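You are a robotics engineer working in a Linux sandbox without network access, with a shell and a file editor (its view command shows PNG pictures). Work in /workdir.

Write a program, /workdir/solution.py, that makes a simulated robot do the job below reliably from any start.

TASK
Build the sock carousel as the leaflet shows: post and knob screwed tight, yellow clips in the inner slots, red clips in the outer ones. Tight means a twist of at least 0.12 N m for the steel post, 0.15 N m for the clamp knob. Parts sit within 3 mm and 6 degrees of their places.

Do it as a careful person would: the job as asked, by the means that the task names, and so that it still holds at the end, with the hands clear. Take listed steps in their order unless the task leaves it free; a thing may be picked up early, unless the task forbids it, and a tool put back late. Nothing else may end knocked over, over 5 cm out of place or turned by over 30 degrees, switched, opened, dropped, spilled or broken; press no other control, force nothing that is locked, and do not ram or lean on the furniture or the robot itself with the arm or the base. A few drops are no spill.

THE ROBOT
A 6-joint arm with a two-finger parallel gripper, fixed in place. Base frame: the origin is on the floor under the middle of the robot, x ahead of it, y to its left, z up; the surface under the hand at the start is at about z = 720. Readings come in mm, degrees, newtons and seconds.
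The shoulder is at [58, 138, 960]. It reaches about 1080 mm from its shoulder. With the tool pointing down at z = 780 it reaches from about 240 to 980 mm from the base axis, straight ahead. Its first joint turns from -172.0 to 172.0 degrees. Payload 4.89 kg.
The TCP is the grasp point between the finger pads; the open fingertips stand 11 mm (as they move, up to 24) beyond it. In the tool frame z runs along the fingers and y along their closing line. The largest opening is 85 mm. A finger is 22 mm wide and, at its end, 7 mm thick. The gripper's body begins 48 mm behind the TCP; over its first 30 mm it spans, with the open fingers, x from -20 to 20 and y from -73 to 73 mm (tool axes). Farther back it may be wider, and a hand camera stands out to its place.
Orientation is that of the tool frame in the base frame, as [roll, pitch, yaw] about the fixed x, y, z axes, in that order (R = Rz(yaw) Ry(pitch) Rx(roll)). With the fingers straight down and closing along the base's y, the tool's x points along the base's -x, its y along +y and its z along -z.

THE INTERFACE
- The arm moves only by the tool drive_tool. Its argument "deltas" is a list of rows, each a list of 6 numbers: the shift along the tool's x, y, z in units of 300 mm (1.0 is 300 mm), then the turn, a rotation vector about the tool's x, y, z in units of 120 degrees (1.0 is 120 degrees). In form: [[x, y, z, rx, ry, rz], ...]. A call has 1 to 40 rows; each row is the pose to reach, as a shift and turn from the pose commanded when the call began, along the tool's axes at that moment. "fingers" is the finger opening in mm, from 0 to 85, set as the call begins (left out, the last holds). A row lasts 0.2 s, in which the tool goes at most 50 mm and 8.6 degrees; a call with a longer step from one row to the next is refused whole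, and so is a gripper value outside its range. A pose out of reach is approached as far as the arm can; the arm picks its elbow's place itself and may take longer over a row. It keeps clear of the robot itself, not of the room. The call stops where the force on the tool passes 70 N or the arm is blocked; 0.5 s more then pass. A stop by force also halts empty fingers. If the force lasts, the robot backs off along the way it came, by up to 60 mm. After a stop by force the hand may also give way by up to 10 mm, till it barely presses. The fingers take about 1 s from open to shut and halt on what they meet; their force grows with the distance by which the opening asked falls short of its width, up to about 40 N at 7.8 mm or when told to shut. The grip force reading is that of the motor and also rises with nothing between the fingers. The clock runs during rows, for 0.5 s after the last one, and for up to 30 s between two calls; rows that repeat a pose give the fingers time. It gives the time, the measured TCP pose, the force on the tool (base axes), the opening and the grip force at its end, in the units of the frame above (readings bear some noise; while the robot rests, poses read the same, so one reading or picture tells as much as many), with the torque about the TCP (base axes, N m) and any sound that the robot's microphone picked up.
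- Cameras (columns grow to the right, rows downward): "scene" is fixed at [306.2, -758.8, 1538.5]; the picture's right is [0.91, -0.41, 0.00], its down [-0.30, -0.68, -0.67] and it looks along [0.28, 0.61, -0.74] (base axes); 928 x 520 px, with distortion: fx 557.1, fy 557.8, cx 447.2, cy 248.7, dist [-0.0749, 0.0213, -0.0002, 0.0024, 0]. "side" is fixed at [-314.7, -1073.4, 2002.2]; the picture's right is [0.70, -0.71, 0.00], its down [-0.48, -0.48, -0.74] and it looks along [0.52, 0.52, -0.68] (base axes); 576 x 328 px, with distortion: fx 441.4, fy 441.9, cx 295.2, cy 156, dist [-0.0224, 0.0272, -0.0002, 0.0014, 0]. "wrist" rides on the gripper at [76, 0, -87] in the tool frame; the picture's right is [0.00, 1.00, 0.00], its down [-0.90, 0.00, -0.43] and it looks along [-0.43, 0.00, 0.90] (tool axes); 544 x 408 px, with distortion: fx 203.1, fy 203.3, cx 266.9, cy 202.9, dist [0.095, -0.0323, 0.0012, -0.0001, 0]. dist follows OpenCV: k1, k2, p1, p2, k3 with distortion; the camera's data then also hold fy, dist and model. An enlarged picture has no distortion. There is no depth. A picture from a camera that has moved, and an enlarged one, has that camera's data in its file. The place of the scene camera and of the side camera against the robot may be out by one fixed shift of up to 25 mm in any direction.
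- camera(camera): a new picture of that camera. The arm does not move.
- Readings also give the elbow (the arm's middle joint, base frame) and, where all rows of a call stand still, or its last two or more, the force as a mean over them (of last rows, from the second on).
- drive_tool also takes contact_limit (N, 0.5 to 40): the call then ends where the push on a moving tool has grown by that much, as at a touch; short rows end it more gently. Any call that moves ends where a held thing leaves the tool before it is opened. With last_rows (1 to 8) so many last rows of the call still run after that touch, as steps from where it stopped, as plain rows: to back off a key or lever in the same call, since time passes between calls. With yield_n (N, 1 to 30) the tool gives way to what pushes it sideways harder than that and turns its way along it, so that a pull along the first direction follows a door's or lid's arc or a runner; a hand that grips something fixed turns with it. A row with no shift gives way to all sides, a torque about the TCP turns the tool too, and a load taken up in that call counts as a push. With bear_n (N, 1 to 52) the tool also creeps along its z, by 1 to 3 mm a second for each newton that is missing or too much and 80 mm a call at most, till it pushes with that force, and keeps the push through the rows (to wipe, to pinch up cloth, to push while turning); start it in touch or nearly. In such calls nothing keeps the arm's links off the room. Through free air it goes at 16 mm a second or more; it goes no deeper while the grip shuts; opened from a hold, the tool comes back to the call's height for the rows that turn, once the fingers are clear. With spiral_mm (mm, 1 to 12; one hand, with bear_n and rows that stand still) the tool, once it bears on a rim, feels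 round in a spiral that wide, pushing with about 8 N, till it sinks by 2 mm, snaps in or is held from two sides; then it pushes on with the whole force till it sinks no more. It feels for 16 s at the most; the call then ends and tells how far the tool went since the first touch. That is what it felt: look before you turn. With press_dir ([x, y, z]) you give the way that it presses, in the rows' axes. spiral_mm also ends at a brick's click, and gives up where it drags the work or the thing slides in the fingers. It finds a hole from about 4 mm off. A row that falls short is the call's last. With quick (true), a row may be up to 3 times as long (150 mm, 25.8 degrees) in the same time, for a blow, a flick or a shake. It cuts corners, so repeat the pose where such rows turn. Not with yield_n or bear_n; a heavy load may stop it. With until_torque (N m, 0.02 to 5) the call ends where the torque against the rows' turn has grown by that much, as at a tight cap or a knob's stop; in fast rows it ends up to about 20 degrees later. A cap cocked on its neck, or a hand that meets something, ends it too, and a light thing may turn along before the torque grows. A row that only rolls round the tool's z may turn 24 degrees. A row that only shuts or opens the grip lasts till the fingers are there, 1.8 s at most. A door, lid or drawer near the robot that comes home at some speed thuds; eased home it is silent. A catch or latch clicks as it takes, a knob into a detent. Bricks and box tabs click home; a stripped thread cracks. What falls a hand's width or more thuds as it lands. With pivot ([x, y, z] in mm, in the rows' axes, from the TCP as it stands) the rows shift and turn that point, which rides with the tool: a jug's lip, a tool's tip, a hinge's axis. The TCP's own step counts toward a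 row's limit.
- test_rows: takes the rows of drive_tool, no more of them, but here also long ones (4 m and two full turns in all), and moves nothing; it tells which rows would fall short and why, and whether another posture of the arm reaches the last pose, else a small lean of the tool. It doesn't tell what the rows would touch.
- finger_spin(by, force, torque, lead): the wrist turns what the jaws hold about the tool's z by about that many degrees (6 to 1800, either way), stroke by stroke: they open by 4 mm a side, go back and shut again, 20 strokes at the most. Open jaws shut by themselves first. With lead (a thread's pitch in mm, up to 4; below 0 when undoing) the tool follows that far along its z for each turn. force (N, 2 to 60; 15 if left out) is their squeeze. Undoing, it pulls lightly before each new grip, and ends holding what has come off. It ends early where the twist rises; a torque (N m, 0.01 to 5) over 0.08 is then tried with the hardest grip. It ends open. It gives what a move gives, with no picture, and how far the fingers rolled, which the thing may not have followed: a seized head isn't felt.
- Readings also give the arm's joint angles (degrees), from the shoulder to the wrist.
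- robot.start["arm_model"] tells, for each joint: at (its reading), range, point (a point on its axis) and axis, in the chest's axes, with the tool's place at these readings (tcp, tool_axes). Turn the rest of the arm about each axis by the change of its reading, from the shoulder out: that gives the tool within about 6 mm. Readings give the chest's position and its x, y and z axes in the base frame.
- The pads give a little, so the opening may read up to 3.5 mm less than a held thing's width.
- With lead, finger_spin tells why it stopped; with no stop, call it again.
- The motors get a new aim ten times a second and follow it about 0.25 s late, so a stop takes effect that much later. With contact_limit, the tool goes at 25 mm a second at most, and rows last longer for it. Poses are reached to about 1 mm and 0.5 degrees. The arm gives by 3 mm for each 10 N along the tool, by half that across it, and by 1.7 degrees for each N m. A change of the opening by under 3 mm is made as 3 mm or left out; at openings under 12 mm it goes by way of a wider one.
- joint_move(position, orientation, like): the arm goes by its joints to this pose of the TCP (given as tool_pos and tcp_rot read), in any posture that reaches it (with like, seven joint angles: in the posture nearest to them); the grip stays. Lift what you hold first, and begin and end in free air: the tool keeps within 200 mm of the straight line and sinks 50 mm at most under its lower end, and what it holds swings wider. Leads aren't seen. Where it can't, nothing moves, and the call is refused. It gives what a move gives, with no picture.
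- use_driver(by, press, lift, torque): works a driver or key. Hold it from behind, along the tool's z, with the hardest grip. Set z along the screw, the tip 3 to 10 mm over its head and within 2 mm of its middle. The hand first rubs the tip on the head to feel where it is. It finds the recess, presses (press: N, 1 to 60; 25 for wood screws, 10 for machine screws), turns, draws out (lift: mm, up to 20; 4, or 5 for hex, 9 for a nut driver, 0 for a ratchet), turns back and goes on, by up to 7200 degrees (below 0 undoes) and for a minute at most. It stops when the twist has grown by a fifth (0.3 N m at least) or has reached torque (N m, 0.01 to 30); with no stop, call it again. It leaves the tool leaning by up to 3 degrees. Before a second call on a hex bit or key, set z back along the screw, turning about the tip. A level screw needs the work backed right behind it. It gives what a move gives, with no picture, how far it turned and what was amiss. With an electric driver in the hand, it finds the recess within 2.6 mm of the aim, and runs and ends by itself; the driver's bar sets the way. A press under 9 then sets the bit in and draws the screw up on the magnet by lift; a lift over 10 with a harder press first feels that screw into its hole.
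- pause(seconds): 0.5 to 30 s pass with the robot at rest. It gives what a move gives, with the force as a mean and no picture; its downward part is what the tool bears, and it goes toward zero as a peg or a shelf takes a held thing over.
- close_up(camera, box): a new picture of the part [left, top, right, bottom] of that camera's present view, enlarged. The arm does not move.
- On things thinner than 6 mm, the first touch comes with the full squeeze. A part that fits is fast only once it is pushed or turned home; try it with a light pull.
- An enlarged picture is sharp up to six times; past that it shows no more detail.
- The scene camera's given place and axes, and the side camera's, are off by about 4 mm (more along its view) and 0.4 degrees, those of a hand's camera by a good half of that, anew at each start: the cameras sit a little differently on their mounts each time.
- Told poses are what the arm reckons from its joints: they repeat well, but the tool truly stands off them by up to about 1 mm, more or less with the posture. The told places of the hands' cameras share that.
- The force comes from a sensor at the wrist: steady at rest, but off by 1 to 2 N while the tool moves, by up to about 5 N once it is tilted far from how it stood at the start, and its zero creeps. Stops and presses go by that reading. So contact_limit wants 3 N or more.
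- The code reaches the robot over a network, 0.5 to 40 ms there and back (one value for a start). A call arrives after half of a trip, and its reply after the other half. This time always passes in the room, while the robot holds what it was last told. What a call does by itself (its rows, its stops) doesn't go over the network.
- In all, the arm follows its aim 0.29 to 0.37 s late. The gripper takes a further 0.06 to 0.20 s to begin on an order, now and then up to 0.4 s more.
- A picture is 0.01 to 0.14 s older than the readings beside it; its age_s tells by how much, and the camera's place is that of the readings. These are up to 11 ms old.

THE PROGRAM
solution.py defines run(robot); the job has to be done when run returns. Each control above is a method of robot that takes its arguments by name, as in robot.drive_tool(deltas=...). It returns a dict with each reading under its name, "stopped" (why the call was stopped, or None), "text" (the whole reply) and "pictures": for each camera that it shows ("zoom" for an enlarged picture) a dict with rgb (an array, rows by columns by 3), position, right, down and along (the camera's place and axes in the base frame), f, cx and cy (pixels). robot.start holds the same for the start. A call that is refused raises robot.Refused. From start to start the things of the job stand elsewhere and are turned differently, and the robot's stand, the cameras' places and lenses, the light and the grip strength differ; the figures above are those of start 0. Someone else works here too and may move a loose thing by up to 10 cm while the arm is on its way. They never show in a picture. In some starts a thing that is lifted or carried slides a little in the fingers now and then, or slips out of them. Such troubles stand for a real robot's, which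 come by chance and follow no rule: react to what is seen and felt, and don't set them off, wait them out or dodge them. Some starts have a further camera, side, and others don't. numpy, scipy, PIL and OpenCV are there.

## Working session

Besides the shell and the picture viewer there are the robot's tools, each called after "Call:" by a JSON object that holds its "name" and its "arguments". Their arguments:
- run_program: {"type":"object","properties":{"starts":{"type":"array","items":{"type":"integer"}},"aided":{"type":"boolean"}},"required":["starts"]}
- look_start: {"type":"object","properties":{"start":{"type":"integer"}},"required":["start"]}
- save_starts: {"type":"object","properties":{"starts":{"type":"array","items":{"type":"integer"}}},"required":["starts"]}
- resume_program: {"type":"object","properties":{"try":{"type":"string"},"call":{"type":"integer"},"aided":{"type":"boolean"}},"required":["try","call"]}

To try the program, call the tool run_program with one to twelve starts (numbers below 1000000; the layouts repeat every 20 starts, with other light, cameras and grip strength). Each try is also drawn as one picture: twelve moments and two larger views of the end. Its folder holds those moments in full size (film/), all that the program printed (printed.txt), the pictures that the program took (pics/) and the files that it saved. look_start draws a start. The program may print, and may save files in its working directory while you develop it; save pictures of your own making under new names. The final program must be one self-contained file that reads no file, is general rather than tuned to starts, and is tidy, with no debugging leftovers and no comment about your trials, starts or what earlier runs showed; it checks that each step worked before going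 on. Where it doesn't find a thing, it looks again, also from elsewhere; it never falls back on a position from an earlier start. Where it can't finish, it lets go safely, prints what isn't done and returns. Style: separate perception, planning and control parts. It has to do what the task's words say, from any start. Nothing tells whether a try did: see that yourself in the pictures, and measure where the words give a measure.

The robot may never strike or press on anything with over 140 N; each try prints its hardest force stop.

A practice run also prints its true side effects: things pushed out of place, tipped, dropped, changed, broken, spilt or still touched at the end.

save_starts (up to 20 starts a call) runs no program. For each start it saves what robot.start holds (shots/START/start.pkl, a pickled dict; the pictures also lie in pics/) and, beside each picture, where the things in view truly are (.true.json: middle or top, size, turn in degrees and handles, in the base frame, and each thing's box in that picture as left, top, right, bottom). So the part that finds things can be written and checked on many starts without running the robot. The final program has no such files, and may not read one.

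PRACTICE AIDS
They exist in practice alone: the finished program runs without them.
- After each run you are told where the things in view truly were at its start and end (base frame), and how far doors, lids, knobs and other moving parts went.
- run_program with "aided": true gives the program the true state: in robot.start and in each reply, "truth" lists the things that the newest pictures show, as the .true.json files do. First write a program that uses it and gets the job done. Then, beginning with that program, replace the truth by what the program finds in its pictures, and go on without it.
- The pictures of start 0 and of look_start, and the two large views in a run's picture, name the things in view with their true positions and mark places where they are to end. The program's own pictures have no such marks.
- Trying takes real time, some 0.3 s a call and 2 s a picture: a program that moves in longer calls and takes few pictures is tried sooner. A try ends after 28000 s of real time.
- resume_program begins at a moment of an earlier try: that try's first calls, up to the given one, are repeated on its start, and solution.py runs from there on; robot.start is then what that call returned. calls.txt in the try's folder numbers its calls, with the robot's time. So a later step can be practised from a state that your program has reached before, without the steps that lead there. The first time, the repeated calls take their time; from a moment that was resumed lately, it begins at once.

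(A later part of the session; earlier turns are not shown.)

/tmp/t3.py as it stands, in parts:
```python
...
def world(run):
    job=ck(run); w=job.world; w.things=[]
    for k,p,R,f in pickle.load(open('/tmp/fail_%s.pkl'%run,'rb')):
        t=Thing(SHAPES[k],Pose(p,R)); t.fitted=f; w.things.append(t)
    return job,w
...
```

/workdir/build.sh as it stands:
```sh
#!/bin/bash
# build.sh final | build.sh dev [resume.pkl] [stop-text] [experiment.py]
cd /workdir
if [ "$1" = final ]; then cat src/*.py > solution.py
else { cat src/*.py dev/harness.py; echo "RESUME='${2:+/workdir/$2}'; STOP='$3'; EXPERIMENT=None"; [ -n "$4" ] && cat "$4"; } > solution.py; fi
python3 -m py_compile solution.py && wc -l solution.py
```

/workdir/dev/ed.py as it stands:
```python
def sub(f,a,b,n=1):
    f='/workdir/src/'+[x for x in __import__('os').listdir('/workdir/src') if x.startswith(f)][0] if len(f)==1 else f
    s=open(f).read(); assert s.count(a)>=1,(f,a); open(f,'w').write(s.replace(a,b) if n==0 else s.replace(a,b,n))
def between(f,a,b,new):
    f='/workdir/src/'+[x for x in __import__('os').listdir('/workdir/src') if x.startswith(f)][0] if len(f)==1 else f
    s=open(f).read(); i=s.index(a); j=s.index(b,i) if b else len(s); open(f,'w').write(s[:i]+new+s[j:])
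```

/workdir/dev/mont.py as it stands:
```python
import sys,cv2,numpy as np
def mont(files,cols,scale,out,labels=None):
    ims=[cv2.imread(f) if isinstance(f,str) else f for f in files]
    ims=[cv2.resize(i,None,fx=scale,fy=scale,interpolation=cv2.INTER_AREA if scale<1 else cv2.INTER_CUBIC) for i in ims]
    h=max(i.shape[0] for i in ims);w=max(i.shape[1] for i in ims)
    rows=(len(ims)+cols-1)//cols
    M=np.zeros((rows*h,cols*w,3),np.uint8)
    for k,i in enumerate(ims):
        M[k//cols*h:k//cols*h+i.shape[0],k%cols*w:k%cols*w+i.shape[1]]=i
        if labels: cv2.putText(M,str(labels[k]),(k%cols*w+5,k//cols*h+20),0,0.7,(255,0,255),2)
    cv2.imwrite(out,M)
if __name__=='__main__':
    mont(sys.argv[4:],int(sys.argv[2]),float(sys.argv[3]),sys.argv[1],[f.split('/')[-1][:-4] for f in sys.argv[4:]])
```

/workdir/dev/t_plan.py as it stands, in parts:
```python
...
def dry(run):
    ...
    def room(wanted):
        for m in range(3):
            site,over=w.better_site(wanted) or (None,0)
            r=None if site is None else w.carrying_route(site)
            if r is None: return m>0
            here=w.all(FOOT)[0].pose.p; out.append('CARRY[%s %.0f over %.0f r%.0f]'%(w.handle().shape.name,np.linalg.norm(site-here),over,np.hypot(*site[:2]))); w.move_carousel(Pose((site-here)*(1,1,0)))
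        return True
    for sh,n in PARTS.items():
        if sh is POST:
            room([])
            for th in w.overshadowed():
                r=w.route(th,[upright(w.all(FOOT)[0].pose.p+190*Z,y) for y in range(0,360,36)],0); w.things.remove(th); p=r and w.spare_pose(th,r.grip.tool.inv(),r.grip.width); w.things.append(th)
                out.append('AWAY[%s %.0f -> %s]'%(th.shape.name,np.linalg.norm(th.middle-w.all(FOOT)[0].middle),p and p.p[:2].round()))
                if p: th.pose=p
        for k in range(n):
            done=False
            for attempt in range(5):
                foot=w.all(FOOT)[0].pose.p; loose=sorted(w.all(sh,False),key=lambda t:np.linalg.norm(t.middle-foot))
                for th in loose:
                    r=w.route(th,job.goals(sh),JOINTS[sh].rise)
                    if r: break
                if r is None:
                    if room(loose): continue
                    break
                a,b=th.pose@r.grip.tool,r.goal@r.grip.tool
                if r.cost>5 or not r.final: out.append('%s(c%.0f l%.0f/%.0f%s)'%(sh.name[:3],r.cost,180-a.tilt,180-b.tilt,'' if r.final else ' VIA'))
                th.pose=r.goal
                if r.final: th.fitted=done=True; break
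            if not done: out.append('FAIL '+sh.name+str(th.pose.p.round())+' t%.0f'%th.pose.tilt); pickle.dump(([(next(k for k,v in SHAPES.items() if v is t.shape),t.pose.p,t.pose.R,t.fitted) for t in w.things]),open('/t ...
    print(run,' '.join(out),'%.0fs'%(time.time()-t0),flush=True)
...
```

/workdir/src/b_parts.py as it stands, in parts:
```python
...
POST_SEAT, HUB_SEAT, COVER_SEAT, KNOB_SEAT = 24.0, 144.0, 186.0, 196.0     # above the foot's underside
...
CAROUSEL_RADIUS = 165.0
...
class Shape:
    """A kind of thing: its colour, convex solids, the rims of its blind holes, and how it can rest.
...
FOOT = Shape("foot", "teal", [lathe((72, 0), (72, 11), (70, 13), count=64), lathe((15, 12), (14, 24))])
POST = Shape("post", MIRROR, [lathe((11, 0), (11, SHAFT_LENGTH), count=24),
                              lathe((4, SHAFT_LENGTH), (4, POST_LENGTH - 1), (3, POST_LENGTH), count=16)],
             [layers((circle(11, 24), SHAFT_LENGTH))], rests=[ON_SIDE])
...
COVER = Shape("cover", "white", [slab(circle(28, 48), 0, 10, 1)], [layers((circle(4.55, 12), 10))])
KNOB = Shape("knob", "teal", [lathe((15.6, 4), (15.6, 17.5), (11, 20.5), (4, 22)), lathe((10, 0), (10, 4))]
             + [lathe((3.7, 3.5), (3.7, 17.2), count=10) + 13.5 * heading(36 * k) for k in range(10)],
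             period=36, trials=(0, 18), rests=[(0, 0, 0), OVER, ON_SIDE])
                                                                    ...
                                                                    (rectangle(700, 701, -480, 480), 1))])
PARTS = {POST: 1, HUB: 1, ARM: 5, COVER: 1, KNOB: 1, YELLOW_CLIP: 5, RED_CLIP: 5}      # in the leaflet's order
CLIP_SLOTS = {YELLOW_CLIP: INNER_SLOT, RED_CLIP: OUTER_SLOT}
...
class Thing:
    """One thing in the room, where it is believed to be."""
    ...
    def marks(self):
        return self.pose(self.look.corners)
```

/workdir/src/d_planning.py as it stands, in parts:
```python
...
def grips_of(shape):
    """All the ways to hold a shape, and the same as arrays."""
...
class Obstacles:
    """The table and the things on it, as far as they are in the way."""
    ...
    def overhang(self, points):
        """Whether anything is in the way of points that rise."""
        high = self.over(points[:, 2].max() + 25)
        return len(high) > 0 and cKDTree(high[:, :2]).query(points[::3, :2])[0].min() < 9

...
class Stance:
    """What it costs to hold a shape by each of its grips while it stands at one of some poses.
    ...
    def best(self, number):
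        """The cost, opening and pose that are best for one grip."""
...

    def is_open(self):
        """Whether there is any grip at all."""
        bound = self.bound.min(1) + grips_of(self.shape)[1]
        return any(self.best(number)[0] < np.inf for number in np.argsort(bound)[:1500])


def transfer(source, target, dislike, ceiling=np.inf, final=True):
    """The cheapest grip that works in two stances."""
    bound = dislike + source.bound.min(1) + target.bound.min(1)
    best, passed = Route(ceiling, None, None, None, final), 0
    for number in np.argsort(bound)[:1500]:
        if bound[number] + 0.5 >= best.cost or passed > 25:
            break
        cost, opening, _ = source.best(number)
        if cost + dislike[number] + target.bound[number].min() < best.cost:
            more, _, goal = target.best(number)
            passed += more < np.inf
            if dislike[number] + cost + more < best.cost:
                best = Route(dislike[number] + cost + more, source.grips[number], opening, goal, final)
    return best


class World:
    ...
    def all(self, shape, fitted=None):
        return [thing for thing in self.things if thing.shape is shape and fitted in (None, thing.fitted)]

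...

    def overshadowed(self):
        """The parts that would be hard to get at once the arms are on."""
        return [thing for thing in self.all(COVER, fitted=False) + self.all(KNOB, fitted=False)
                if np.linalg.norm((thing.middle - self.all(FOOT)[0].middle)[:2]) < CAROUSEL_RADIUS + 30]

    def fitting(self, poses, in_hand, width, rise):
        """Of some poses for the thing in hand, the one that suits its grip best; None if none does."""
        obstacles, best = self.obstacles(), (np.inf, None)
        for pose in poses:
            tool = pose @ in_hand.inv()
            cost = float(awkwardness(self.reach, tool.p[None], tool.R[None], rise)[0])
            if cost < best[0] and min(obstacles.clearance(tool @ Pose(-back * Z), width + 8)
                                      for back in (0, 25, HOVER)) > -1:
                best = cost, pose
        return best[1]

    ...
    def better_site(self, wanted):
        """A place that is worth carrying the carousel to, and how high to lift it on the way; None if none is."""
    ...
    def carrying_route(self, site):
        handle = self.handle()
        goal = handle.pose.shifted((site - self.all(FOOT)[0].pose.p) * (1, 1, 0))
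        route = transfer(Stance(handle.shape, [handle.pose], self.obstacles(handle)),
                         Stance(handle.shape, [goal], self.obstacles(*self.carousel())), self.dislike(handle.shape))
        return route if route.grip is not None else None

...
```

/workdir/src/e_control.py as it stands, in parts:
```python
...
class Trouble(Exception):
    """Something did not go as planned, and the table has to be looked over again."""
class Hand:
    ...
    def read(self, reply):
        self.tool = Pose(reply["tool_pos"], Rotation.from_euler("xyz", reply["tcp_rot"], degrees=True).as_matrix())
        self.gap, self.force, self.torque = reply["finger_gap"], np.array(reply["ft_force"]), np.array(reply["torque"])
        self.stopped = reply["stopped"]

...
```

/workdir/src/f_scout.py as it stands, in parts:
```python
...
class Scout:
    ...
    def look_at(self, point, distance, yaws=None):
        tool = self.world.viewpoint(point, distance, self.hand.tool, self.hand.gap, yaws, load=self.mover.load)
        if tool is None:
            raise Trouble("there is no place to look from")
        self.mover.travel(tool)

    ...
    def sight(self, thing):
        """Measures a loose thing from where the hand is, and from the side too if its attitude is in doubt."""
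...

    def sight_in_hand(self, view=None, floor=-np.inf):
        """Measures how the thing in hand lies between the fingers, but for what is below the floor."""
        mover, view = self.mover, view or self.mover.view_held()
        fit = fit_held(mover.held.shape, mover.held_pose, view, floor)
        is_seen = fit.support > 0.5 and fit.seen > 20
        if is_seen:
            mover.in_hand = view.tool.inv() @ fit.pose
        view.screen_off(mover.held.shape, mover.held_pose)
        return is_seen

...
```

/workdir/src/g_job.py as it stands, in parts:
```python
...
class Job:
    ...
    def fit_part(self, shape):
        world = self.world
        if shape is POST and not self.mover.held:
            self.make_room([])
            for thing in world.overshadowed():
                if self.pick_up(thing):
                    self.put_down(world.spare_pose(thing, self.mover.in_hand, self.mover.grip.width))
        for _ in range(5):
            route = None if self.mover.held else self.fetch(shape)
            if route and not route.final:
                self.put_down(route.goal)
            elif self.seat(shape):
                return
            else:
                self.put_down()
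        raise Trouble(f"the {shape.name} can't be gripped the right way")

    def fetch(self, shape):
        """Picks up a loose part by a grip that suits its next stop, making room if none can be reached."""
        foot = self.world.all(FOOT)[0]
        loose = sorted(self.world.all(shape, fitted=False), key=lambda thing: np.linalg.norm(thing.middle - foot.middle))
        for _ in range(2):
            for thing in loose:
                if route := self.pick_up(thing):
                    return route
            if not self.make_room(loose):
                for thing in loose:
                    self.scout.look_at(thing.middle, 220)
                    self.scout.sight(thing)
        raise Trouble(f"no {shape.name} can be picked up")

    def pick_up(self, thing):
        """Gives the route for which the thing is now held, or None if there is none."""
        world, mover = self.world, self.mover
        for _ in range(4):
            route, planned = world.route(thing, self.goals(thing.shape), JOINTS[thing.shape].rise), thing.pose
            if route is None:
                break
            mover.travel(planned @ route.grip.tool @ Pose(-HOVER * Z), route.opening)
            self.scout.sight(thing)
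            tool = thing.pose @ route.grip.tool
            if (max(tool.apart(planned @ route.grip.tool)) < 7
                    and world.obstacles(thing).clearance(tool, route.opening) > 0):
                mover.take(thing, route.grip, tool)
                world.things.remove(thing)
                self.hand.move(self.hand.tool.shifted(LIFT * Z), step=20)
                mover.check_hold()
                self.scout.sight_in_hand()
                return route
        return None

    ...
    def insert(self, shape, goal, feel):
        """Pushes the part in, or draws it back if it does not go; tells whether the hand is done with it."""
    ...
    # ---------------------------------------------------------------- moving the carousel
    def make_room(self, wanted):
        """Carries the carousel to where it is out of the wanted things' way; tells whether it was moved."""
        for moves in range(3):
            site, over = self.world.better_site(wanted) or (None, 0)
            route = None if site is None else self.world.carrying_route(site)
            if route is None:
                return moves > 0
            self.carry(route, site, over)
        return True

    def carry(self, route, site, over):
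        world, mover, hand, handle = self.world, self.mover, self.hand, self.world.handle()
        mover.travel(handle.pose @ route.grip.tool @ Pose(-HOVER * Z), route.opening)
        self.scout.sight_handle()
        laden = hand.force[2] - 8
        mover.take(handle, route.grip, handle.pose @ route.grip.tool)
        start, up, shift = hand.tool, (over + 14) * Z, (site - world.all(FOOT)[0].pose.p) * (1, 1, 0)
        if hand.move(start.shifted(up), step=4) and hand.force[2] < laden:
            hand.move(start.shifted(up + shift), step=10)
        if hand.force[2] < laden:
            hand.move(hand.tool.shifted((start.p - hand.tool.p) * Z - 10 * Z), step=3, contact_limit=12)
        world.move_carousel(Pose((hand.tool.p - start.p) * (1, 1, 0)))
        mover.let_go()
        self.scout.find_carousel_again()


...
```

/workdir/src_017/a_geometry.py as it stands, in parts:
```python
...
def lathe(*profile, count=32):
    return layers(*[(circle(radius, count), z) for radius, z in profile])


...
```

```bash
cd /workdir && cat > /tmp/e3.py <<'E'
exec(open('dev/ed.py').read())
sub('b','''PARTS = {POST''','''CROWN = Shape("room that the arms will take", "white", [lathe((CAROUSEL_RADIUS, 172), (CAROUSEL_RADIUS, COVER_SEAT))],
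              spacing=8)
PARTS = {POST''')
between('d','    def overshadowed(','    def fitting(','''    def is_overshadowed(self, thing):
        """Whether a loose thing would be hard to get at once the arms are on."""
        others = [other for other in self.things if other is not thing]
        obstacles = Obstacles(others + [Thing(CROWN, self.all(FOOT)[0].pose)], self.level, self.reach)
        return obstacles.overhang(thing.cloud) or not Stance(thing.shape, [thing.pose], obstacles).is_open(7)

''')
between('d','    def is_open(','def transfer(','''    def is_open(self, ceiling=np.inf):
        """Whether there is any grip that costs less than a ceiling."""
        dislike = grips_of(self.shape)[1]
        bound = self.bound.min(1) + dislike
        return any(self.best(number)[0] + dislike[number] < ceiling
                   for number in np.argsort(bound)[:1500] if bound[number] < ceiling)


''')
sub('g','''            for thing in world.overshadowed():
                if self.pick_up(thing):
''','''            for thing in world.all(COVER) + world.all(KNOB):
                if world.is_overshadowed(thing) and self.pick_up(thing):
''')
between('g','    def fetch(','    def pick_up(','''    def fetch(self, shape):
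        """Picks up a loose part by a grip that suits its next stop; looks closer or makes room if there is none."""
        foot = self.world.all(FOOT)[0]
        loose = sorted(self.world.all(shape, fitted=False), key=lambda thing: np.linalg.norm(thing.middle - foot.middle))
        for remedy in (None, self.scout.sight_all, self.make_room):
            if remedy:
                remedy(loose)
            for thing in loose:
                if route := self.pick_up(thing):
                    return route
        raise Trouble(f"no {shape.name} can be picked up")

''')
sub('f','''    def sight_in_hand(''','''    def sight_all(self, things):
        for thing in things:
            self.look_at(thing.marks.mean(0), 220)
            self.sight(thing)

    def sight_in_hand(''')
between('g','    def make_room(','    def carry(','''    def make_room(self, wanted):
        """Carries the carousel to where it is out of the wanted things' way, if there is a better place."""
        for _ in range(3):
            site, over = self.world.better_site(wanted) or (None, 0)
            route = None if site is None else self.world.carrying_route(site)
            if route is None:
                break
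            self.carry(route, site, over)

''')
sub('dev/t_plan.py','for th in w.overshadowed():','for th in filter(w.is_overshadowed,w.all(COVER)+w.all(KNOB)):')
sub('dev/t_plan.py',"if room(loose): continue","out.append('none:'+sh.name)\n                    if room(loose): continue")
E
python3 /tmp/e3.py; (python3 dev/t_plan.py 018_start{0,1,2,3,4} > /tmp/p1 2>&1 &  python3 dev/t_plan.py 018_start{5,6,7,8,9} 017_start38 > /tmp/p2 2>&1; wait); cat /tmp/p1 /tmp/p2
```

```text
018_start0 AWAY[knob 168 -> [ 375. -600.]] none:yellow clip CARRY[knob 101 over 0 r656] 9s
018_start1 CARRY[foot 96 over 0 r800] AWAY[knob 161 -> [570.  15.]] arm(c7 l25/15) yel(c5 l10/10) none:yellow clip CARRY[knob 166 over 0 r765] 7s
018_start2 AWAY[cover 169 -> [450. 420.]] AWAY[knob 142 -> [ 435. -600.]] arm(c10 l52/30 VIA) arm(c12 l30/60) yel(c8 l20/20) yel(c7 l10/10) none:yellow clip CARRY[knob 100 over 0 r656] 7s
018_start3 AWAY[cover 148 -> [ 495. -570.]] AWAY[knob 186 -> [480. 495.]] 6s
018_start4 CARRY[foot 68 over 0 r715] AWAY[cover 130 -> [ 540. -570.]] 6s
018_start5 CARRY[foot 154 over 0 r789] AWAY[cover 314 -> [615. 375.]] pos(c6 l30/30) arm(c5 l19/30) kno(c6 l30/30) 8s
018_start6 CARRY[foot 138 over 0 r771] AWAY[cover 156 -> [585. 390.]] AWAY[knob 156 -> [570. 270.]] 6s
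018_start7 AWAY[cover 204 -> [435. 345.]] arm(c16 l58/45 VIA) arm(c11 l31/60 VIA) arm(c12 l30/60) arm(c12 l30/60) 8s
018_start8 arm(c13 l42/60 VIA) arm(c12 l30/60) yel(c7 l20/20) 6s
018_start9 CARRY[foot 84 over 0 r768] none:arm FAIL arm[906. 202. 714.] t176 6s
017_start38 CARRY[foot 116 over 0 r780] pos(c13 l45/45) arm(c7 l15/5) arm(c7 l31/30) arm(c10 l15/5) 6s
```

```bash
cd /workdir && ./build.sh dev
```

```text
2140 solution.py
```

Call:
{"name": "run_program", "arguments": {"starts": [41,42,47,49,45,58]}}

```text
start 41: the program ran to its end; ended at 1114 s after 555 calls; force stops 0; side effects: none; picture: runs/019_start41/film.png
truly, at the start (base frame, mm): carousel foot middle [861.0, -129.0, 738.0], turned -79.0 degrees; pocketed hub middle [701.0, -94.0, 736.0], turned 54.0 degrees; white carousel arm middle [628.0, 335.0, 730.0], turned 80.0 degrees; white carousel arm middle [674.0, 175.0, 743.0], turned -118.0 degrees; white carousel arm middle [797.0, 21.0, 726.0], turned -177.0 degrees; white carousel arm middle [770.0, 186.0, 742.0], turned -108.0 degrees; white carousel arm middle [1021.0, 114.0, 726.0], turned -156.0 degrees; round hub cover middle [607.0, -309.0, 725.0], turned 54.0 degrees; yellow sock clip middle [691.0, -274.0, 764.0], turned -98.0 degrees; yellow sock clip middle [741.0, -281.0, 764.0], turned -98.0 degrees; yellow sock clip middle [790.0, -288.0, 764.0], turned -98.0 degrees; yellow sock clip middle [840.0, -295.0, 764.0], turned -98.0 degrees; yellow sock clip middle [889.0, -302.0, 764.0], turned -98.0 degrees; red sock clip middle [598.0, -429.0, 764.0], turned -81.0 degrees; red sock clip middle [647.0, -422.0, 764.0], turned -81.0 degrees; red sock clip middle [697.0, -414.0, 764.0], turned -81.0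 degrees
truly, at the end (base frame, mm): carousel foot middle [780.0, -181.0, 738.0], turned -78.0 degrees; pocketed hub middle [780.0, -181.0, 880.0], turned 28.0 degrees; white carousel arm middle [738.0, -103.0, 888.0], turned 118.0 degrees; white carousel arm middle [841.0, -117.0, 888.0], turned 46.0 degrees; white carousel arm middle [693.0, -196.0, 888.0], turned -170.0 degrees; white carousel arm middle [860.0, -219.0, 888.0], turned -26.0 degrees; white carousel arm middle [768.0, -268.0, 888.0], turned -98.0 degrees; round hub cover middle [780.0, -181.0, 911.0], turned 73.0 degrees; yellow sock clip middle [691.0, -274.0, 764.0], turned -98.0 degrees; yellow sock clip middle [741.0, -281.0, 764.0], turned -98.0 degrees; yellow sock clip middle [790.0, -288.0, 764.0], turned -98.0 degrees; yellow sock clip middle [840.0, -295.0, 764.0], turned -98.0 degrees; yellow sock clip middle [857.0, -217.0, 880.0], turned 154.0 degrees; red sock clip middle [598.0, -429.0, 764.0], turned -81.0 degrees; red sock clip middle [647.0, -422.0, 764.0], turned -81.0 degrees; red sock clip middle [697.0, -414.0, 764.0], turned -81.0 degrees
[258] Trying again, since the yellow clip is not where it was.
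[302] Trying again, since the yellow clip is not where it was.
[342] Trying again, since the knob is not where it was.
[370] Trying again, since the knob is not where it was.
[413] Trying again, since the knob is not where it was.
[456] Trying again, since the knob is not where it was.
[511] Trying again, since the knob is not where it was.
[554] Trying again, since the knob is not where it was.
[555] Not done: fit the yellow clip (4), fit the red clip (5), check the carousel (1)

start 42: the program ran to its end; ended at 845 s after 450 calls; force stops 0; side effects: none; picture: runs/019_start42/film.png
truly, at the start (base frame, mm): carousel foot middle [623.0, -214.0, 738.0], turned 88.0 degrees; pocketed hub middle [472.0, -125.0, 736.0], turned -127.0 degrees; white carousel arm middle [431.0, 194.0, 753.0], turned -47.0 degrees; white carousel arm middle [829.0, 114.0, 726.0], turned 117.0 degrees; white carousel arm middle [723.0, -45.0, 726.0], turned -104.0 degrees; white carousel arm middle [594.0, 240.0, 736.0], turned 120.0 degrees; white carousel arm middle [598.0, -33.0, 726.0], turned -42.0 degrees; round hub cover middle [791.0, -243.0, 725.0], turned -123.0 degrees; yellow sock clip middle [433.0, -336.0, 764.0], turned -102.0 degrees; yellow sock clip middle [482.0, -347.0, 764.0], turned -102.0 degrees; yellow sock clip middle [531.0, -357.0, 764.0], turned -102.0 degrees; yellow sock clip middle [580.0, -367.0, 764.0], turned -102.0 degrees; yellow sock clip middle [629.0, -377.0, 764.0], turned -102.0 degrees; red sock clip middle [504.0, -450.0, 764.0], turned -92.0 degrees; red sock clip middle [554.0, -452.0, 764.0], turned -92.0 degrees; red sock clip middle [604.0, -454.0, 764.0], turned -92.0 degrees
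truly, at the end (base frame, mm): carousel foot middle [660.0, -120.0, 738.0], turned 87.0 degrees; pocketed hub middle [660.0, -120.0, 880.0], turned -126.0 degrees; white carousel arm middle [572.0, -120.0, 888.0], turned 180.0 degrees; white carousel arm middle [633.0, -204.0, 888.0], turned -108.0 degrees; white carousel arm middle [732.0, -68.0, 888.0], turned 36.0 degrees; white carousel arm middle [634.0, -35.0, 888.0], turned 108.0 degrees; white carousel arm middle [732.0, -172.0, 888.0], turned -36.0 degrees; round hub cover middle [660.0, -120.0, 911.0], turned -139.0 degrees; yellow sock clip middle [576.0, -120.0, 880.0], turned 0.0 degrees; yellow sock clip middle [730.0, -170.0, 880.0], turned -36.0 degrees; yellow sock clip middle [729.0, -70.0, 880.0], turned -141.0 degrees; yellow sock clip middle [635.0, -39.0, 880.0], turned 107.0 degrees; yellow sock clip middle [634.0, -201.0, 880.0], turned -108.0 degrees; red sock clip middle [616.0, -253.0, 880.0], turned -108.0 degrees; red sock clip middle [618.0, 14.0, 880.0], turned -72.0 degrees; red sock clip middle [520.0, -120.0, 880.0], turned 0.0 degrees
[450] The carousel is built.

start 47: the program ran to its end; ended at 875 s after 456 calls; force stops 0; side effects: none; picture: runs/019_start47/film.png
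truly, at the start (base frame, mm): carousel foot middle [691.0, -170.0, 738.0], turned 81.0 degrees; pocketed hub middle [711.0, -30.0, 736.0], turned 159.0 degrees; white carousel arm middle [589.0, 36.0, 738.0], turned -93.0 degrees; white carousel arm middle [468.0, 114.0, 742.0], turned -87.0 degrees; white carousel arm middle [389.0, 58.0, 736.0], turned 126.0 degrees; white carousel arm middle [510.0, -84.0, 726.0], turned -68.0 degrees; white carousel arm middle [771.0, 202.0, 726.0], turned -53.0 degrees; round hub cover middle [685.0, -375.0, 725.0], turned -11.0 degrees; yellow sock clip middle [398.0, -351.0, 764.0], turned -90.0 degrees; yellow sock clip middle [448.0, -351.0, 764.0], turned -90.0 degrees; yellow sock clip middle [498.0, -351.0, 764.0], turned -90.0 degrees; yellow sock clip middle [548.0, -352.0, 764.0], turned -90.0 degrees; yellow sock clip middle [598.0, -352.0, 764.0], turned -90.0 degrees; red sock clip middle [516.0, -460.0, 764.0], turned -87.0 degrees; red sock clip middle [566.0, -457.0, 764.0], turned -87.0 degrees; red sock clip middle [616.0, -454.0, 764.0], turned -87.0 degrees
truly, at the end (base frame, mm): carousel foot middle [646.0, -229.0, 738.0], turned 81.0 degrees; pocketed hub middle [646.0, -230.0, 880.0], turned 164.0 degrees; white carousel arm middle [714.0, -174.0, 888.0], turned 40.0 degrees; white carousel arm middle [557.0, -233.0, 888.0], turned -178.0 degrees; white carousel arm middle [622.0, -315.0, 888.0], turned -106.0 degrees; white carousel arm middle [720.0, -279.0, 888.0], turned -34.0 degrees; white carousel arm middle [615.0, -147.0, 888.0], turned 111.0 degrees; round hub cover middle [646.0, -230.0, 911.0], turned 14.0 degrees; yellow sock clip middle [561.0, -232.0, 880.0], turned 2.0 degrees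; yellow sock clip middle [716.0, -276.0, 880.0], turned -34.0 degrees; yellow sock clip middle [616.0, -150.0, 880.0], turned -69.0 degrees; yellow sock clip middle [712.0, -176.0, 880.0], turned -140.0 degrees; yellow sock clip middle [598.0, -352.0, 764.0], turned -90.0 degrees; red sock clip middle [516.0, -460.0, 764.0], turned -87.0 degrees; red sock clip middle [566.0, -457.0, 764.0], turned -87.0 degrees; red sock clip middle [616.0, -454.0, 764.0], turned -87.0 degrees
[41] Trying again, since the foot is not where it was.
[327] Trying again, since the knob is not where it was.
[343] Trying again, since the knob is not where it was.
[359] Trying again, since the knob is not where it was.
[383] Trying again, since the knob is not where it was.
[407] Trying again, since the knob is not where it was.
[431] Trying again, since the knob is not where it was.
[455] Trying again, since the knob is not where it was.
[456] Not done: fit the yellow clip (1), fit the red clip (5), check the carousel (1)

start 49: the program ran to its end; ended at 881 s after 452 calls; force stops 0; side effects: none; picture: runs/019_start49/film.png
truly, at the start (base frame, mm): carousel foot middle [764.0, -247.0, 738.0], turned 43.0 degrees; pocketed hub middle [577.0, -113.0, 736.0], turned 65.0 degrees; white carousel arm middle [771.0, -32.0, 726.0], turned 15.0 degrees; white carousel arm middle [580.0, -7.0, 726.0], turned 159.0 degrees; white carousel arm middle [894.0, 2.0, 726.0], turned -91.0 degrees; white carousel arm middle [592.0, 284.0, 726.0], turned -72.0 degrees; white carousel arm middle [832.0, 204.0, 738.0], turned 179.0 degrees; round hub cover middle [546.0, -402.0, 725.0], turned 92.0 degrees; yellow sock clip middle [624.0, -410.0, 764.0], turned -97.0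 degrees; yellow sock clip middle [674.0, -416.0, 764.0], turned -97.0 degrees; yellow sock clip middle [723.0, -422.0, 764.0], turned -97.0 degrees; yellow sock clip middle [773.0, -428.0, 764.0], turned -97.0 degrees; yellow sock clip middle [823.0, -434.0, 764.0], turned -97.0 degrees; red sock clip middle [576.0, -512.0, 764.0], turned -91.0 degrees; red sock clip middle [626.0, -513.0, 764.0], turned -91.0 degrees; red sock clip middle [676.0, -513.0, 764.0], turned -91.0 degrees
truly, at the end (base frame, mm): carousel foot middle [752.0, -164.0, 738.0], turned 40.0 degrees; pocketed hub middle [752.0, -165.0, 880.0], turned 101.0 degrees; white carousel arm middle [832.0, -203.0, 888.0], turned -25.0 degrees; white carousel arm middle [710.0, -87.0, 888.0], turned 119.0 degrees; white carousel arm middle [813.0, -100.0, 888.0], turned 47.0 degrees; white carousel arm middle [741.0, -252.0, 888.0], turned -97.0 degrees; white carousel arm middle [665.0, -181.0, 888.0], turned -169.0 degrees; round hub cover middle [752.0, -165.0, 911.0], turned 97.0 degrees; yellow sock clip middle [741.0, -249.0, 880.0], turned -98.0 degrees; yellow sock clip middle [712.0, -90.0, 880.0], turned -62.0 degrees; yellow sock clip middle [668.0, -181.0, 880.0], turned -170.0 degrees; yellow sock clip middle [811.0, -104.0, 880.0], turned 46.0 degrees; yellow sock clip middle [829.0, -201.0, 880.0], turned -26.0 degrees; red sock clip middle [879.0, -225.0, 880.0], turned -25.0 degrees; red sock clip middle [848.0, -63.0, 880.0], turned 46.0 degrees; red sock clip middle [734.0, -304.0, 880.0], turned -97.0 degrees
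[168] Trying again, since no arm can be picked up.
[213] Trying again, since the hub is not where it was.
[452] The carousel is built.

start 45: the program ran to its end; ended at 848 s after 431 calls; force stops 0; side effects: none; picture: runs/019_start45/film.png
truly, at the start (base frame, mm): carousel foot middle [907.0, -211.0, 738.0], turned 127.0 degrees; pocketed hub middle [725.0, -2.0, 736.0], turned -96.0 degrees; white carousel arm middle [677.0, 151.0, 742.0], turned -80.0 degrees; white carousel arm middle [730.0, 160.0, 742.0], turned -80.0 degrees; white carousel arm middle [934.0, -21.0, 726.0], turned -162.0 degrees; white carousel arm middle [823.0, 209.0, 741.0], turned -96.0 degrees; white carousel arm middle [989.0, 218.0, 726.0], turned 47.0 degrees; round hub cover middle [986.0, -359.0, 725.0], turned -174.0 degrees; yellow sock clip middle [592.0, -356.0, 764.0], turned -94.0 degrees; yellow sock clip middle [642.0, -360.0, 764.0], turned -94.0 degrees; yellow sock clip middle [692.0, -364.0, 764.0], turned -94.0 degrees; yellow sock clip middle [742.0, -368.0, 764.0], turned -94.0 degrees; yellow sock clip middle [792.0, -372.0, 764.0], turned -94.0 degrees; red sock clip middle [594.0, -459.0, 764.0], turned -86.0 degrees; red sock clip middle [644.0, -456.0, 764.0], turned -86.0 degrees; red sock clip middle [694.0, -453.0, 764.0], turned -86.0 degrees
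truly, at the end (base frame, mm): carousel foot middle [781.0, -121.0, 738.0], turned 127.0 degrees; pocketed hub middle [780.0, -121.0, 880.0], turned -110.0 degrees; white carousel arm middle [834.0, -51.0, 888.0], turned 52.0 degrees; white carousel arm middle [777.0, -209.0, 888.0], turned -92.0 degrees; white carousel arm middle [863.0, -151.0, 888.0], turned -20.0 degrees; white carousel arm middle [730.0, -47.0, 888.0], turned 124.0 degrees; white carousel arm middle [695.0, -145.0, 888.0], turned -164.0 degrees; round hub cover middle [781.0, -121.0, 911.0], turned 166.0 degrees; yellow sock clip middle [860.0, -151.0, 880.0], turned -20.0 degrees; yellow sock clip middle [777.0, -205.0, 880.0], turned -91.0 degrees; yellow sock clip middle [832.0, -54.0, 880.0], turned 52.0 degrees; yellow sock clip middle [732.0, -51.0, 880.0], turned 124.0 degrees; yellow sock clip middle [698.0, -145.0, 880.0], turned -165.0 degrees; red sock clip middle [912.0, -169.0, 880.0], turned -20.0 degrees; red sock clip middle [866.0, -11.0, 880.0], turned 52.0 degrees; red sock clip middle [775.0, -261.0, 880.0], turned -92.0 degrees
[431] The carousel is built.

start 58: the program ran to its end; ended at 789 s after 418 calls; force stops 0; side effects: none; picture: runs/019_start58/film.png
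truly, at the start (base frame, mm): carousel foot middle [854.0, -86.0, 738.0], turned -102.0 degrees; pocketed hub middle [673.0, -75.0, 736.0], turned -149.0 degrees; white carousel arm middle [547.0, 131.0, 726.0], turned -88.0 degrees; white carousel arm middle [640.0, 194.0, 743.0], turned 135.0 degrees; white carousel arm middle [992.0, 226.0, 726.0], turned 138.0 degrees; white carousel arm middle [770.0, 235.0, 737.0], turned 64.0 degrees; white carousel arm middle [979.0, 60.0, 726.0], turned 178.0 degrees; round hub cover middle [709.0, -219.0, 725.0], turned 31.0 degrees; yellow sock clip middle [690.0, -385.0, 764.0], turned -83.0 degrees; yellow sock clip middle [740.0, -379.0, 764.0], turned -83.0 degrees; yellow sock clip middle [790.0, -373.0, 764.0], turned -83.0 degrees; yellow sock clip middle [839.0, -367.0, 764.0], turned -83.0 degrees; yellow sock clip middle [889.0, -361.0, 764.0], turned -83.0 degrees; red sock clip middle [630.0, -450.0, 764.0], turned -90.0 degrees; red sock clip middle [680.0, -450.0, 764.0], turned -90.0 degrees; red sock clip middle [730.0, -450.0, 764.0], turned -90.0 degrees
truly, at the end (base frame, mm): carousel foot middle [780.0, 0.0, 738.0], turned -101.0 degrees; pocketed hub middle [780.0, 1.0, 880.0], turned -175.0 degrees; white carousel arm middle [826.0, 76.0, 888.0], turned 58.0 degrees; white carousel arm middle [787.0, -88.0, 888.0], turned -86.0 degrees; white carousel arm middle [698.0, -33.0, 888.0], turned -158.0 degrees; white carousel arm middle [866.0, -20.0, 888.0], turned -14.0 degrees; white carousel arm middle [723.0, 68.0, 888.0], turned 130.0 degrees; round hub cover middle [780.0, 0.0, 911.0], turned 34.0 degrees; yellow sock clip middle [788.0, -84.0, 880.0], turned -86.0 degrees; yellow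 sock clip middle [824.0, 73.0, 880.0], turned 58.0 degrees; yellow sock clip middle [701.0, -31.0, 880.0], turned 23.0 degrees; yellow sock clip middle [863.0, -19.0, 880.0], turned -15.0 degrees; yellow sock clip middle [725.0, 65.0, 880.0], turned -50.0 degrees; red sock clip middle [916.0, -32.0, 880.0], turned -14.0 degrees; red sock clip middle [853.0, 121.0, 880.0], turned -122.0 degrees; red sock clip middle [792.0, -138.0, 880.0], turned -86.0 degrees
[39] Trying again, since the foot is not where it was.
[53] Trying again, since the foot is not where it was.
[418] The carousel is built.
```

```bash
cd /workdir; cat > dev/lg.sh <<'E'
#!/bin/bash
# lg.sh run lo hi
awk -F'[][ ]' -v lo=$2 -v hi=$3 '$2>=lo && $2<=hi' /workdir/runs/$1*/log.txt | grep -v "stop: stopped in row" | sed -E 's/ +/ /g; s/^\[([0-9]+) [0-9]+s\]/\1/; s/\[ /[/g; s/ \]/]/g; s/ tries 1$//' | cut -c1-${4:-140}
E
chmod +x dev/lg.sh; dev/lg.sh 019_start41 250 345; echo; dev/lg.sh 019_start47 20 43;  dev/lg.sh 019_start47 315 330
```

```text
251 find_turn True -0.6
251 STEP fit the yellow clip
251 route yellow clip [741. -279.3 789.6] yaw 82.7 tilt 0.0 None 0.0s
251 route yellow clip [790.5 -286.2 789.6] yaw 83.2 tilt 0.0 None 0.0s
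251 route yellow clip [691.7 -271.9 789.5] yaw -99.2 tilt 0.0 None 0.2s
251 route yellow clip [840.1 -293.1 789.7] yaw 84.5 tilt 0.0 None 0.1s
251 route yellow clip [889.8 -300.2 789.7] yaw 85.2 tilt 0.0 None 0.0s
253 loose yellow clip sup 0.96 n126 shift [-0.2 -0.3 1.] turn [-0. -0.5 -0.4]
255 loose yellow clip sup 0.00 n69 shift [0. 0. 0.] turn [-0.1 -0. 135.] tries 5
257 anyhow yellow clip sup 0.04 n150 shift [2.3 -0.4 2.8] turn [2.3 -4.1 0.2] tries 10
258 Trying again, since the yellow clip is not where it was.
270 find_turn True -0.0
270 stock False {'yellow clip': 4, 'red clip': 5} 4.4s level 719.7
270 stock False {'yellow clip': 4, 'red clip': 5} 5.3s level 719.7
282 find_turn True -0.1
282 stock True {'yellow clip': 5, 'red clip': 5} 6.9s level 719.7
282 new yellow clip [790.7 -286.3 789.7] yaw 83.0 tilt 0.0
282 route yellow clip [741.1 -279.4 789.8] yaw 82.7 tilt 0.6 None 0.0s
282 route yellow clip [790.7 -286.3 789.7] yaw 83.0 tilt 0.0 None 0.0s
282 route yellow clip [691.2 -272.2 789.9] yaw -97.9 tilt 0.3 None 0.2s
282 route yellow clip [840.3 -293.5 789.6] yaw 83.1 tilt 0.4 None 0.1s
282 route yellow clip [889.9 -300.3 789.9] yaw 81.8 tilt 0.3 cost 5.4 at [-4. 0. 30.] lean 10/9 j6 -114/1 open 32 0.1s
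284 loose yellow clip sup 0.94 n136 shift [-0.8 -0.6 0.8] turn [0. 0. 0.1]
285 move err [0.02 -0.27 0.1] F [-0.2 -0.1 0.] gap 32.4
288 held yellow clip sup 0.88 n124 shift [-0. -0. -0.4] turn [0.1 -0.5 -0.]
290 held yellow clip sup 0.96 n90 shift [-0.8 0.5 -1.] turn [0.3 0.3 -0.]
290 fitted arm sup 0.96 n269 shift [-2.2 -0.6 1.2] turn [-0.1 -0.2 0.1]
292 move err [0.5 -0.13 1.35] F [-0.1 0.4 2.3] gap 18.0
295 fitted yellow clip sup 0.97 n101 shift [0.7 0.5 -0.3] turn [0.7 -0.2 -0.2]
295 STEP fit the yellow clip
295 route yellow clip [741.1 -279.4 789.8] yaw 82.7 tilt 0.6 None 0.0s
295 route yellow clip [790.7 -286.3 789.7] yaw 83.0 tilt 0.0 None 0.0s
295 route yellow clip [691.2 -272.2 789.9] yaw -97.9 tilt 0.3 None 0.2s
295 route yellow clip [840.3 -293.5 789.6] yaw 83.1 tilt 0.4 None 0.1s
297 loose yellow clip sup 0.93 n113 shift [-0.4 0.3 0.3] turn [0.2 -0.3 -0.6]
299 loose yellow clip sup 0.17 n72 shift [-0.4 0. -0.] turn [0. -0. 0.] tries 5
301 anyhow yellow clip sup 0.20 n148 shift [0.1 0. 0.1] turn [-0. -0.3 -0.4] tries 10
302 Trying again, since the yellow clip is not where it was.
314 find_turn True 0.1
314 stock False {'yellow clip': 3, 'red clip': 5} 4.5s level 719.7
314 stock False {'yellow clip': 3, 'red clip': 5} 5.3s level 719.7
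326 find_turn True -0.1
326 stock True {'yellow clip': 4, 'red clip': 5} 7.4s level 719.7
326 new yellow clip [790.6 -286.2 789.6] yaw 82.9 tilt 0.0
326 route yellow clip [741. -279.4 790.] yaw 82.6 tilt 0.8 None 0.0s
326 route yellow clip [790.6 -286.2 789.6] yaw 82.9 tilt 0.0 None 0.0s
326 route yellow clip [690.8 -272.1 790.4] yaw -98.0 tilt 0.4 None 0.2s
326 route yellow clip [840.2 -293.7 789.6] yaw 82.5 tilt 0.4 None 0.1s
328 loose yellow clip sup 0.97 n117 shift [-0.5 -0.1 0.4] turn [-0.2 -0.2 -0.3]
330 loose yellow clip sup 0.90 n107 shift [-0.5 -0.4 0.7] turn [-0.2 -0.1 -0.6]
332 loose yellow clip sup 0.79 n88 shift [0.5 -0.2 -0.8] turn [-0.2 0.1 0.2] tries 5
334 anyhow yellow clip sup 0.88 n177 shift [-0.2 0.1 -0.7] turn [0.5 0. -0.1] tries 10
337 loose yellow clip sup 0.79 n70 shift [-0.1 0. -0.2] turn [-0.1 0. -0.5] tries 5
339 anyhow yellow clip sup 0.91 n145 shift [-0.4 0.1 -0.2] turn [0.2 0.6 -0.1] tries 10
340 route yellow clip [740.4 -279.4 790.4] yaw 82.2 tilt 1.0 None 0.0s
340 route yellow clip [790.1 -286.5 790.3] yaw 82.3 tilt 0.3 None 0.0s
340 route yellow clip [691.1 -272.4 789.] yaw -98.0 tilt 0.1 None 0.2s
340 route yellow clip [839.9 -293.6 789.3] yaw 81.9 tilt 0.4 None 0.1s
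340 CARRY [779.84 -179.58 720.05] -> [765. -15. 719.66] over 0 knob
342 UNSEEN knob sup 0.23 n187 shift [-0.8 0. 0.3] turn [0. -0. -0.] tries 3
342 Trying again, since the knob is not where it was.

20 stock True {'post': 1, 'hub': 1, 'arm': 5, 'cover': 1, 'knob': 1, 'yellow clip': 5, 'red clip': 5} 8.7s level 719.5
20 STEP fit the post
20 route cover [686.6 -375.3 719.4] yaw -0.3 tilt 0.1 cost 1.0 at [3. -5. 23.] lean 0/0 j6 19/-0 open 70 0.6s
22 loose cover sup 0.97 n234 shift [-0.8 1.2 -0.5] turn [0. -0.1 0.]
23 move err [0.17 0.02 0.35] F [0. -0.3 0.2] gap 70.6
26 held cover sup 0.88 n208 shift [0.7 0.3 -0.4] turn [-0.5 -0.3 -0.]
28 held cover sup 0.88 n205 shift [1.5 -0.2 -0.1] turn [-0.1 -0.2 0.]
30 move err [-0.25 0.12 1.76] F [-0.6 0. 0.4] gap 55.0
33 route post [520.4 -609.7 724.2] yaw -0.0 tilt 0.1 cost 0.0 at [0. 0. 162.] lean 0/0 j6 -3/-0 open 22 0.1s
35 loose post's top sup 0.98 n137 shift [-0.1 0.7 1.2] turn [-0.4 -0.4 -0.]
36 move err [-0.37 0.29 0.24] F [-0.4 0. 0.8] gap 21.8
39 held post sup 0.88 n119 shift [0.9 0.3 -0.] turn [0.4 0.4 -0.]
41 held post sup 0.92 n81 shift [0.7 -0.8 -0.1] turn [-0.1 -0.1 -0.]
41 UNSEEN foot sup 0.02 n132 shift [-0.2 -2.7 0.] turn [-0. -0. -0.] tries 3
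41 Trying again, since the foot is not where it was.
316 held yellow clip sup 0.70 n145 shift [0.5 -2.1 -0.] turn [-1.8 1.1 0.] tries 37
318 held yellow clip sup 0.84 n75 shift [1.5 -0.8 -0.3] turn [-0.2 0.1 0.2]
318 fitted arm sup 0.97 n264 shift [-1.3 1.3 0.] turn [-0.1 -0. -0.8]
320 move err [0.18 0.57 1.15] F [-0.4 -1.1 3.5] gap 17.9
323 fitted yellow clip sup 0.97 n106 shift [-0. 0.6 -0.6] turn [0.1 0.2 0.3]
323 STEP fit the yellow clip
323 route yellow clip [599.8 -352. 789.7] yaw 90.6 tilt 0.1 None 0.0s
325 loose yellow clip sup 0.96 n108 shift [-1. 0.2 0.5] turn [0. 0.4 -0.8]
325 route yellow clip [599. -351.8 790.1] yaw 89.8 tilt 0.4 None 0.0s
325 CARRY [647.34 -229.32 720.02] -> [660. -105. 719.54] over 0 knob
327 UNSEEN knob sup 0.28 n184 shift [1.4 0.9 0.1] turn [0. 0. 0.] tries 3
327 Trying again, since the knob is not where it was.
```

```bash
cd /workdir && python3 - <<'E'
import sys,glob,cv2
sys.path.insert(0,'/workdir/dev')
from mont import mont
fs=[]
for r,c in (('41',342),('47',327),('41',255),('41',299),('58',39),('58',53),('49',213)):
    fs+=glob.glob(f'/workdir/runs/019_start{r}/o{c:04d}*')[:1]
fs+=glob.glob('/workdir/runs/019_start42/o*fitted*')[-60:][:0]
mont([cv2.imread(f) for f in fs],4,0.7,'/tmp/v/a.png',[f.split('start')[1][:-4] for f in fs])
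E
dev/lg.sh 019_start58 31 56;  dev/lg.sh 019_start49 150 228; grep -h "knob\|CARRY\|carried" runs/019_start42/log.txt | tail -8 | cut -c1-150
```

```text
31 carried to [781.18 0.55 719.44]
31 route post [962.9 -546.6 724.1] yaw -0.0 tilt 0.0 cost 13.6 at [-11. 3. 111.] lean 45/45 j6 159/39 open 36 0.1s
33 loose post's top sup 0.93 n140 shift [-3.3 0.5 1.2] turn [-0.1 -0.3 -0.]
34 move err [-0.14 0.82 -0.17] F [0.4 1. 1.1] gap 36.1
37 held post sup 0.92 n227 shift [0. -0.6 -0.4] turn [-0.1 0.1 -0.1]
39 held post sup 0.82 n158 shift [0.8 -2.4 1.6] turn [-0.1 -0.1 -0.]
39 UNSEEN foot sup 0.00 n0 shift [0. 0. 0.] turn [0. 0. 0.] tries 4
39 Trying again, since the foot is not where it was.
51 stock True {'hub': 1, 'arm': 5, 'cover': 1, 'knob': 1, 'yellow clip': 5, 'red clip': 5} 3.7s level 719.1
53 held post sup 0.94 n153 shift [-0.5 0.3 -1.4] turn [0.2 0.1 0.]
53 UNSEEN foot sup 0.00 n0 shift [0. 0. 0.] turn [0. 0. 0.] tries 4
53 Trying again, since the foot is not where it was.
55 held post sup 0.87 n220 shift [-0.3 -0.5 -0.4] turn [-0.1 -0.1 0.]
151 move err [0.14 -0.09 -0.14] F [-0.3 -0.8 1.] gap 38.9
154 held arm sup 0.92 n174 shift [0.5 0.7 0.] turn [0.5 0.3 -0.1]
156 held arm sup 0.92 n134 shift [-0.1 0.6 -0.1] turn [0.1 -0. -0.]
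156 fitted hub sup 0.85 n102 shift [0.3 0.4 0.5] turn [-1.4 0.6 -1.1] tries 6
158 move err [-0.46 -0.27 2.07] F [-0.1 -1. 1.8] gap 24.1
160 held arm sup 0.85 n133 shift [-0.2 -0.4 -0.2] turn [-0.2 0.1 -0.]
163 fitted arm sup 0.98 n333 shift [-0.2 -0.6 -1.5] turn [1.3 -0.1 0.1]
163 STEP fit the arm
163 route arm [906.5 200.3 715.] yaw 179.3 tilt 176.0 None 0.0s
165 loose arm sup 0.78 n402 shift [4.7 -3.5 -7.5] turn [-1.3 3. -0.4] tries 3
167 anyhow arm sup 0.75 n825 shift [-4.6 -1.4 20.2] turn [35.4 0.3 -0.1] tries 17
168 route arm [905.7 204.8 725.5] yaw 178.6 tilt 147.0 None 0.1s
168 route arm [905.7 204.8 725.5] yaw 178.6 tilt 147.0 None 0.1s
168 Trying again, since no arm can be picked up.
180 find_turn True -0.0
180 stock True {'arm': 1, 'cover': 1, 'knob': 1, 'yellow clip': 5, 'red clip': 5} 4.1s level 719.4
180 route arm [902.6 204.3 724.2] yaw 178.5 tilt 147.2 None 0.1s
182 loose arm sup 0.77 n321 shift [-0.7 1.5 -13.7] turn [1.1 -3.1 -0.2] tries 3
184 anyhow arm sup 0.97 n669 shift [1.5 5.6 10.9] turn [-33. 3.3 -0.3] tries 17
185 route arm [903.4 202.1 719.3] yaw 178.6 tilt 179.1 cost 13.6 at [48. 0. -31.] lean 30/60 j6 7/-37 open 38 VIA [645. 312. 724.4] yaw 90.0
187 loose arm sup 0.92 n332 shift [-0.1 0.3 0.2] turn [-0.7 0. -0.]
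189 anyhow arm sup 0.74 n657 shift [-0. -0. -0.] turn [0.2 -0. -0.] tries 17
191 move err [-0.65 0.67 -0.11] F [0.6 -1.4 1.5] gap 38.3
194 held arm sup 0.96 n344 shift [-0.5 -0.2 -0.2] turn [-0.1 0. -0.3]
196 held arm sup 0.91 n363 shift [0.6 0. -0.4] turn [-0.1 0.1 -0.1]
198 move err [-0.04 -0.08 2.42] F [-1.9 -0.5 4.] gap 24.1
201 route arm [644.9 311.8 724.4] yaw 60.7 tilt 89.9 cost 11.3 at [51. 0. 6.] lean 30/58 j6 -84/142 open 38 0.0s
203 loose arm sup 0.81 n293 shift [-0.2 -1.3 0.1] turn [1.2 -0. 0.] tries 3
205 anyhow arm sup 0.89 n514 shift [-0.2 -0.3 0.1] turn [0. -0. 0.9] tries 17
207 move err [0.33 0.15 0.31] F [0.7 -1.3 0.1] gap 38.9
210 held arm sup 0.53 n126 shift [1.1 -11.7 1.] turn [14.3 0.1 -0.2] tries 37
210 WAIT shifted [0. 0. 0.] lean 72
213 held arm sup 0.62 n105 shift [6.9 -0. -13.9] turn [2.3 -12.2 0.2] tries 37
213 UNSEEN hub sup 0.00 n0 shift [0. 0. 0.] turn [0. 0. 0.] tries 8
213 Trying again, since the hub is not where it was.
215 held arm sup 0.67 n97 shift [0.7 -0.5 -1.5] turn [0.6 0.8 0.1] tries 37
217 move err [0.73 0.27 1.39] F [-1.1 -1.8 -0.5] gap 24.1
[239 453s]    loose knob sup 0.81 n184 shift [0.1 0.1 0. ] turn [ 0.2 -0.1  0.5] tries 3
[243 460s]    held knob sup 0.72 n198 shift [-0.5 -0.  -0.9] turn [-0.6 -0.2 -0.3] tries 37
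[245 465s]    held knob sup 0.91 n118 shift [0.  0.3 0.1] turn [ 0.1 -0.   0.3] tries 1
[251 471s]    fitted knob sup 0.87 n182 shift [-0.   0.   1.1] turn [ 0.5  0.4 -0.3] tries 1
[251 471s] STEP screw the knob tight
[354 671s]    CARRY [ 621.32 -214.39  719.92] -> [ 660.   -120.    719.45] over 0 knob
[356 674s]    fitted knob sup 0.36 n186 shift [1.5 0.1 0.5] turn [-0.  0. -0.] tries 2
[366 690s]    carried to [ 659.22 -119.49  719.92]
```

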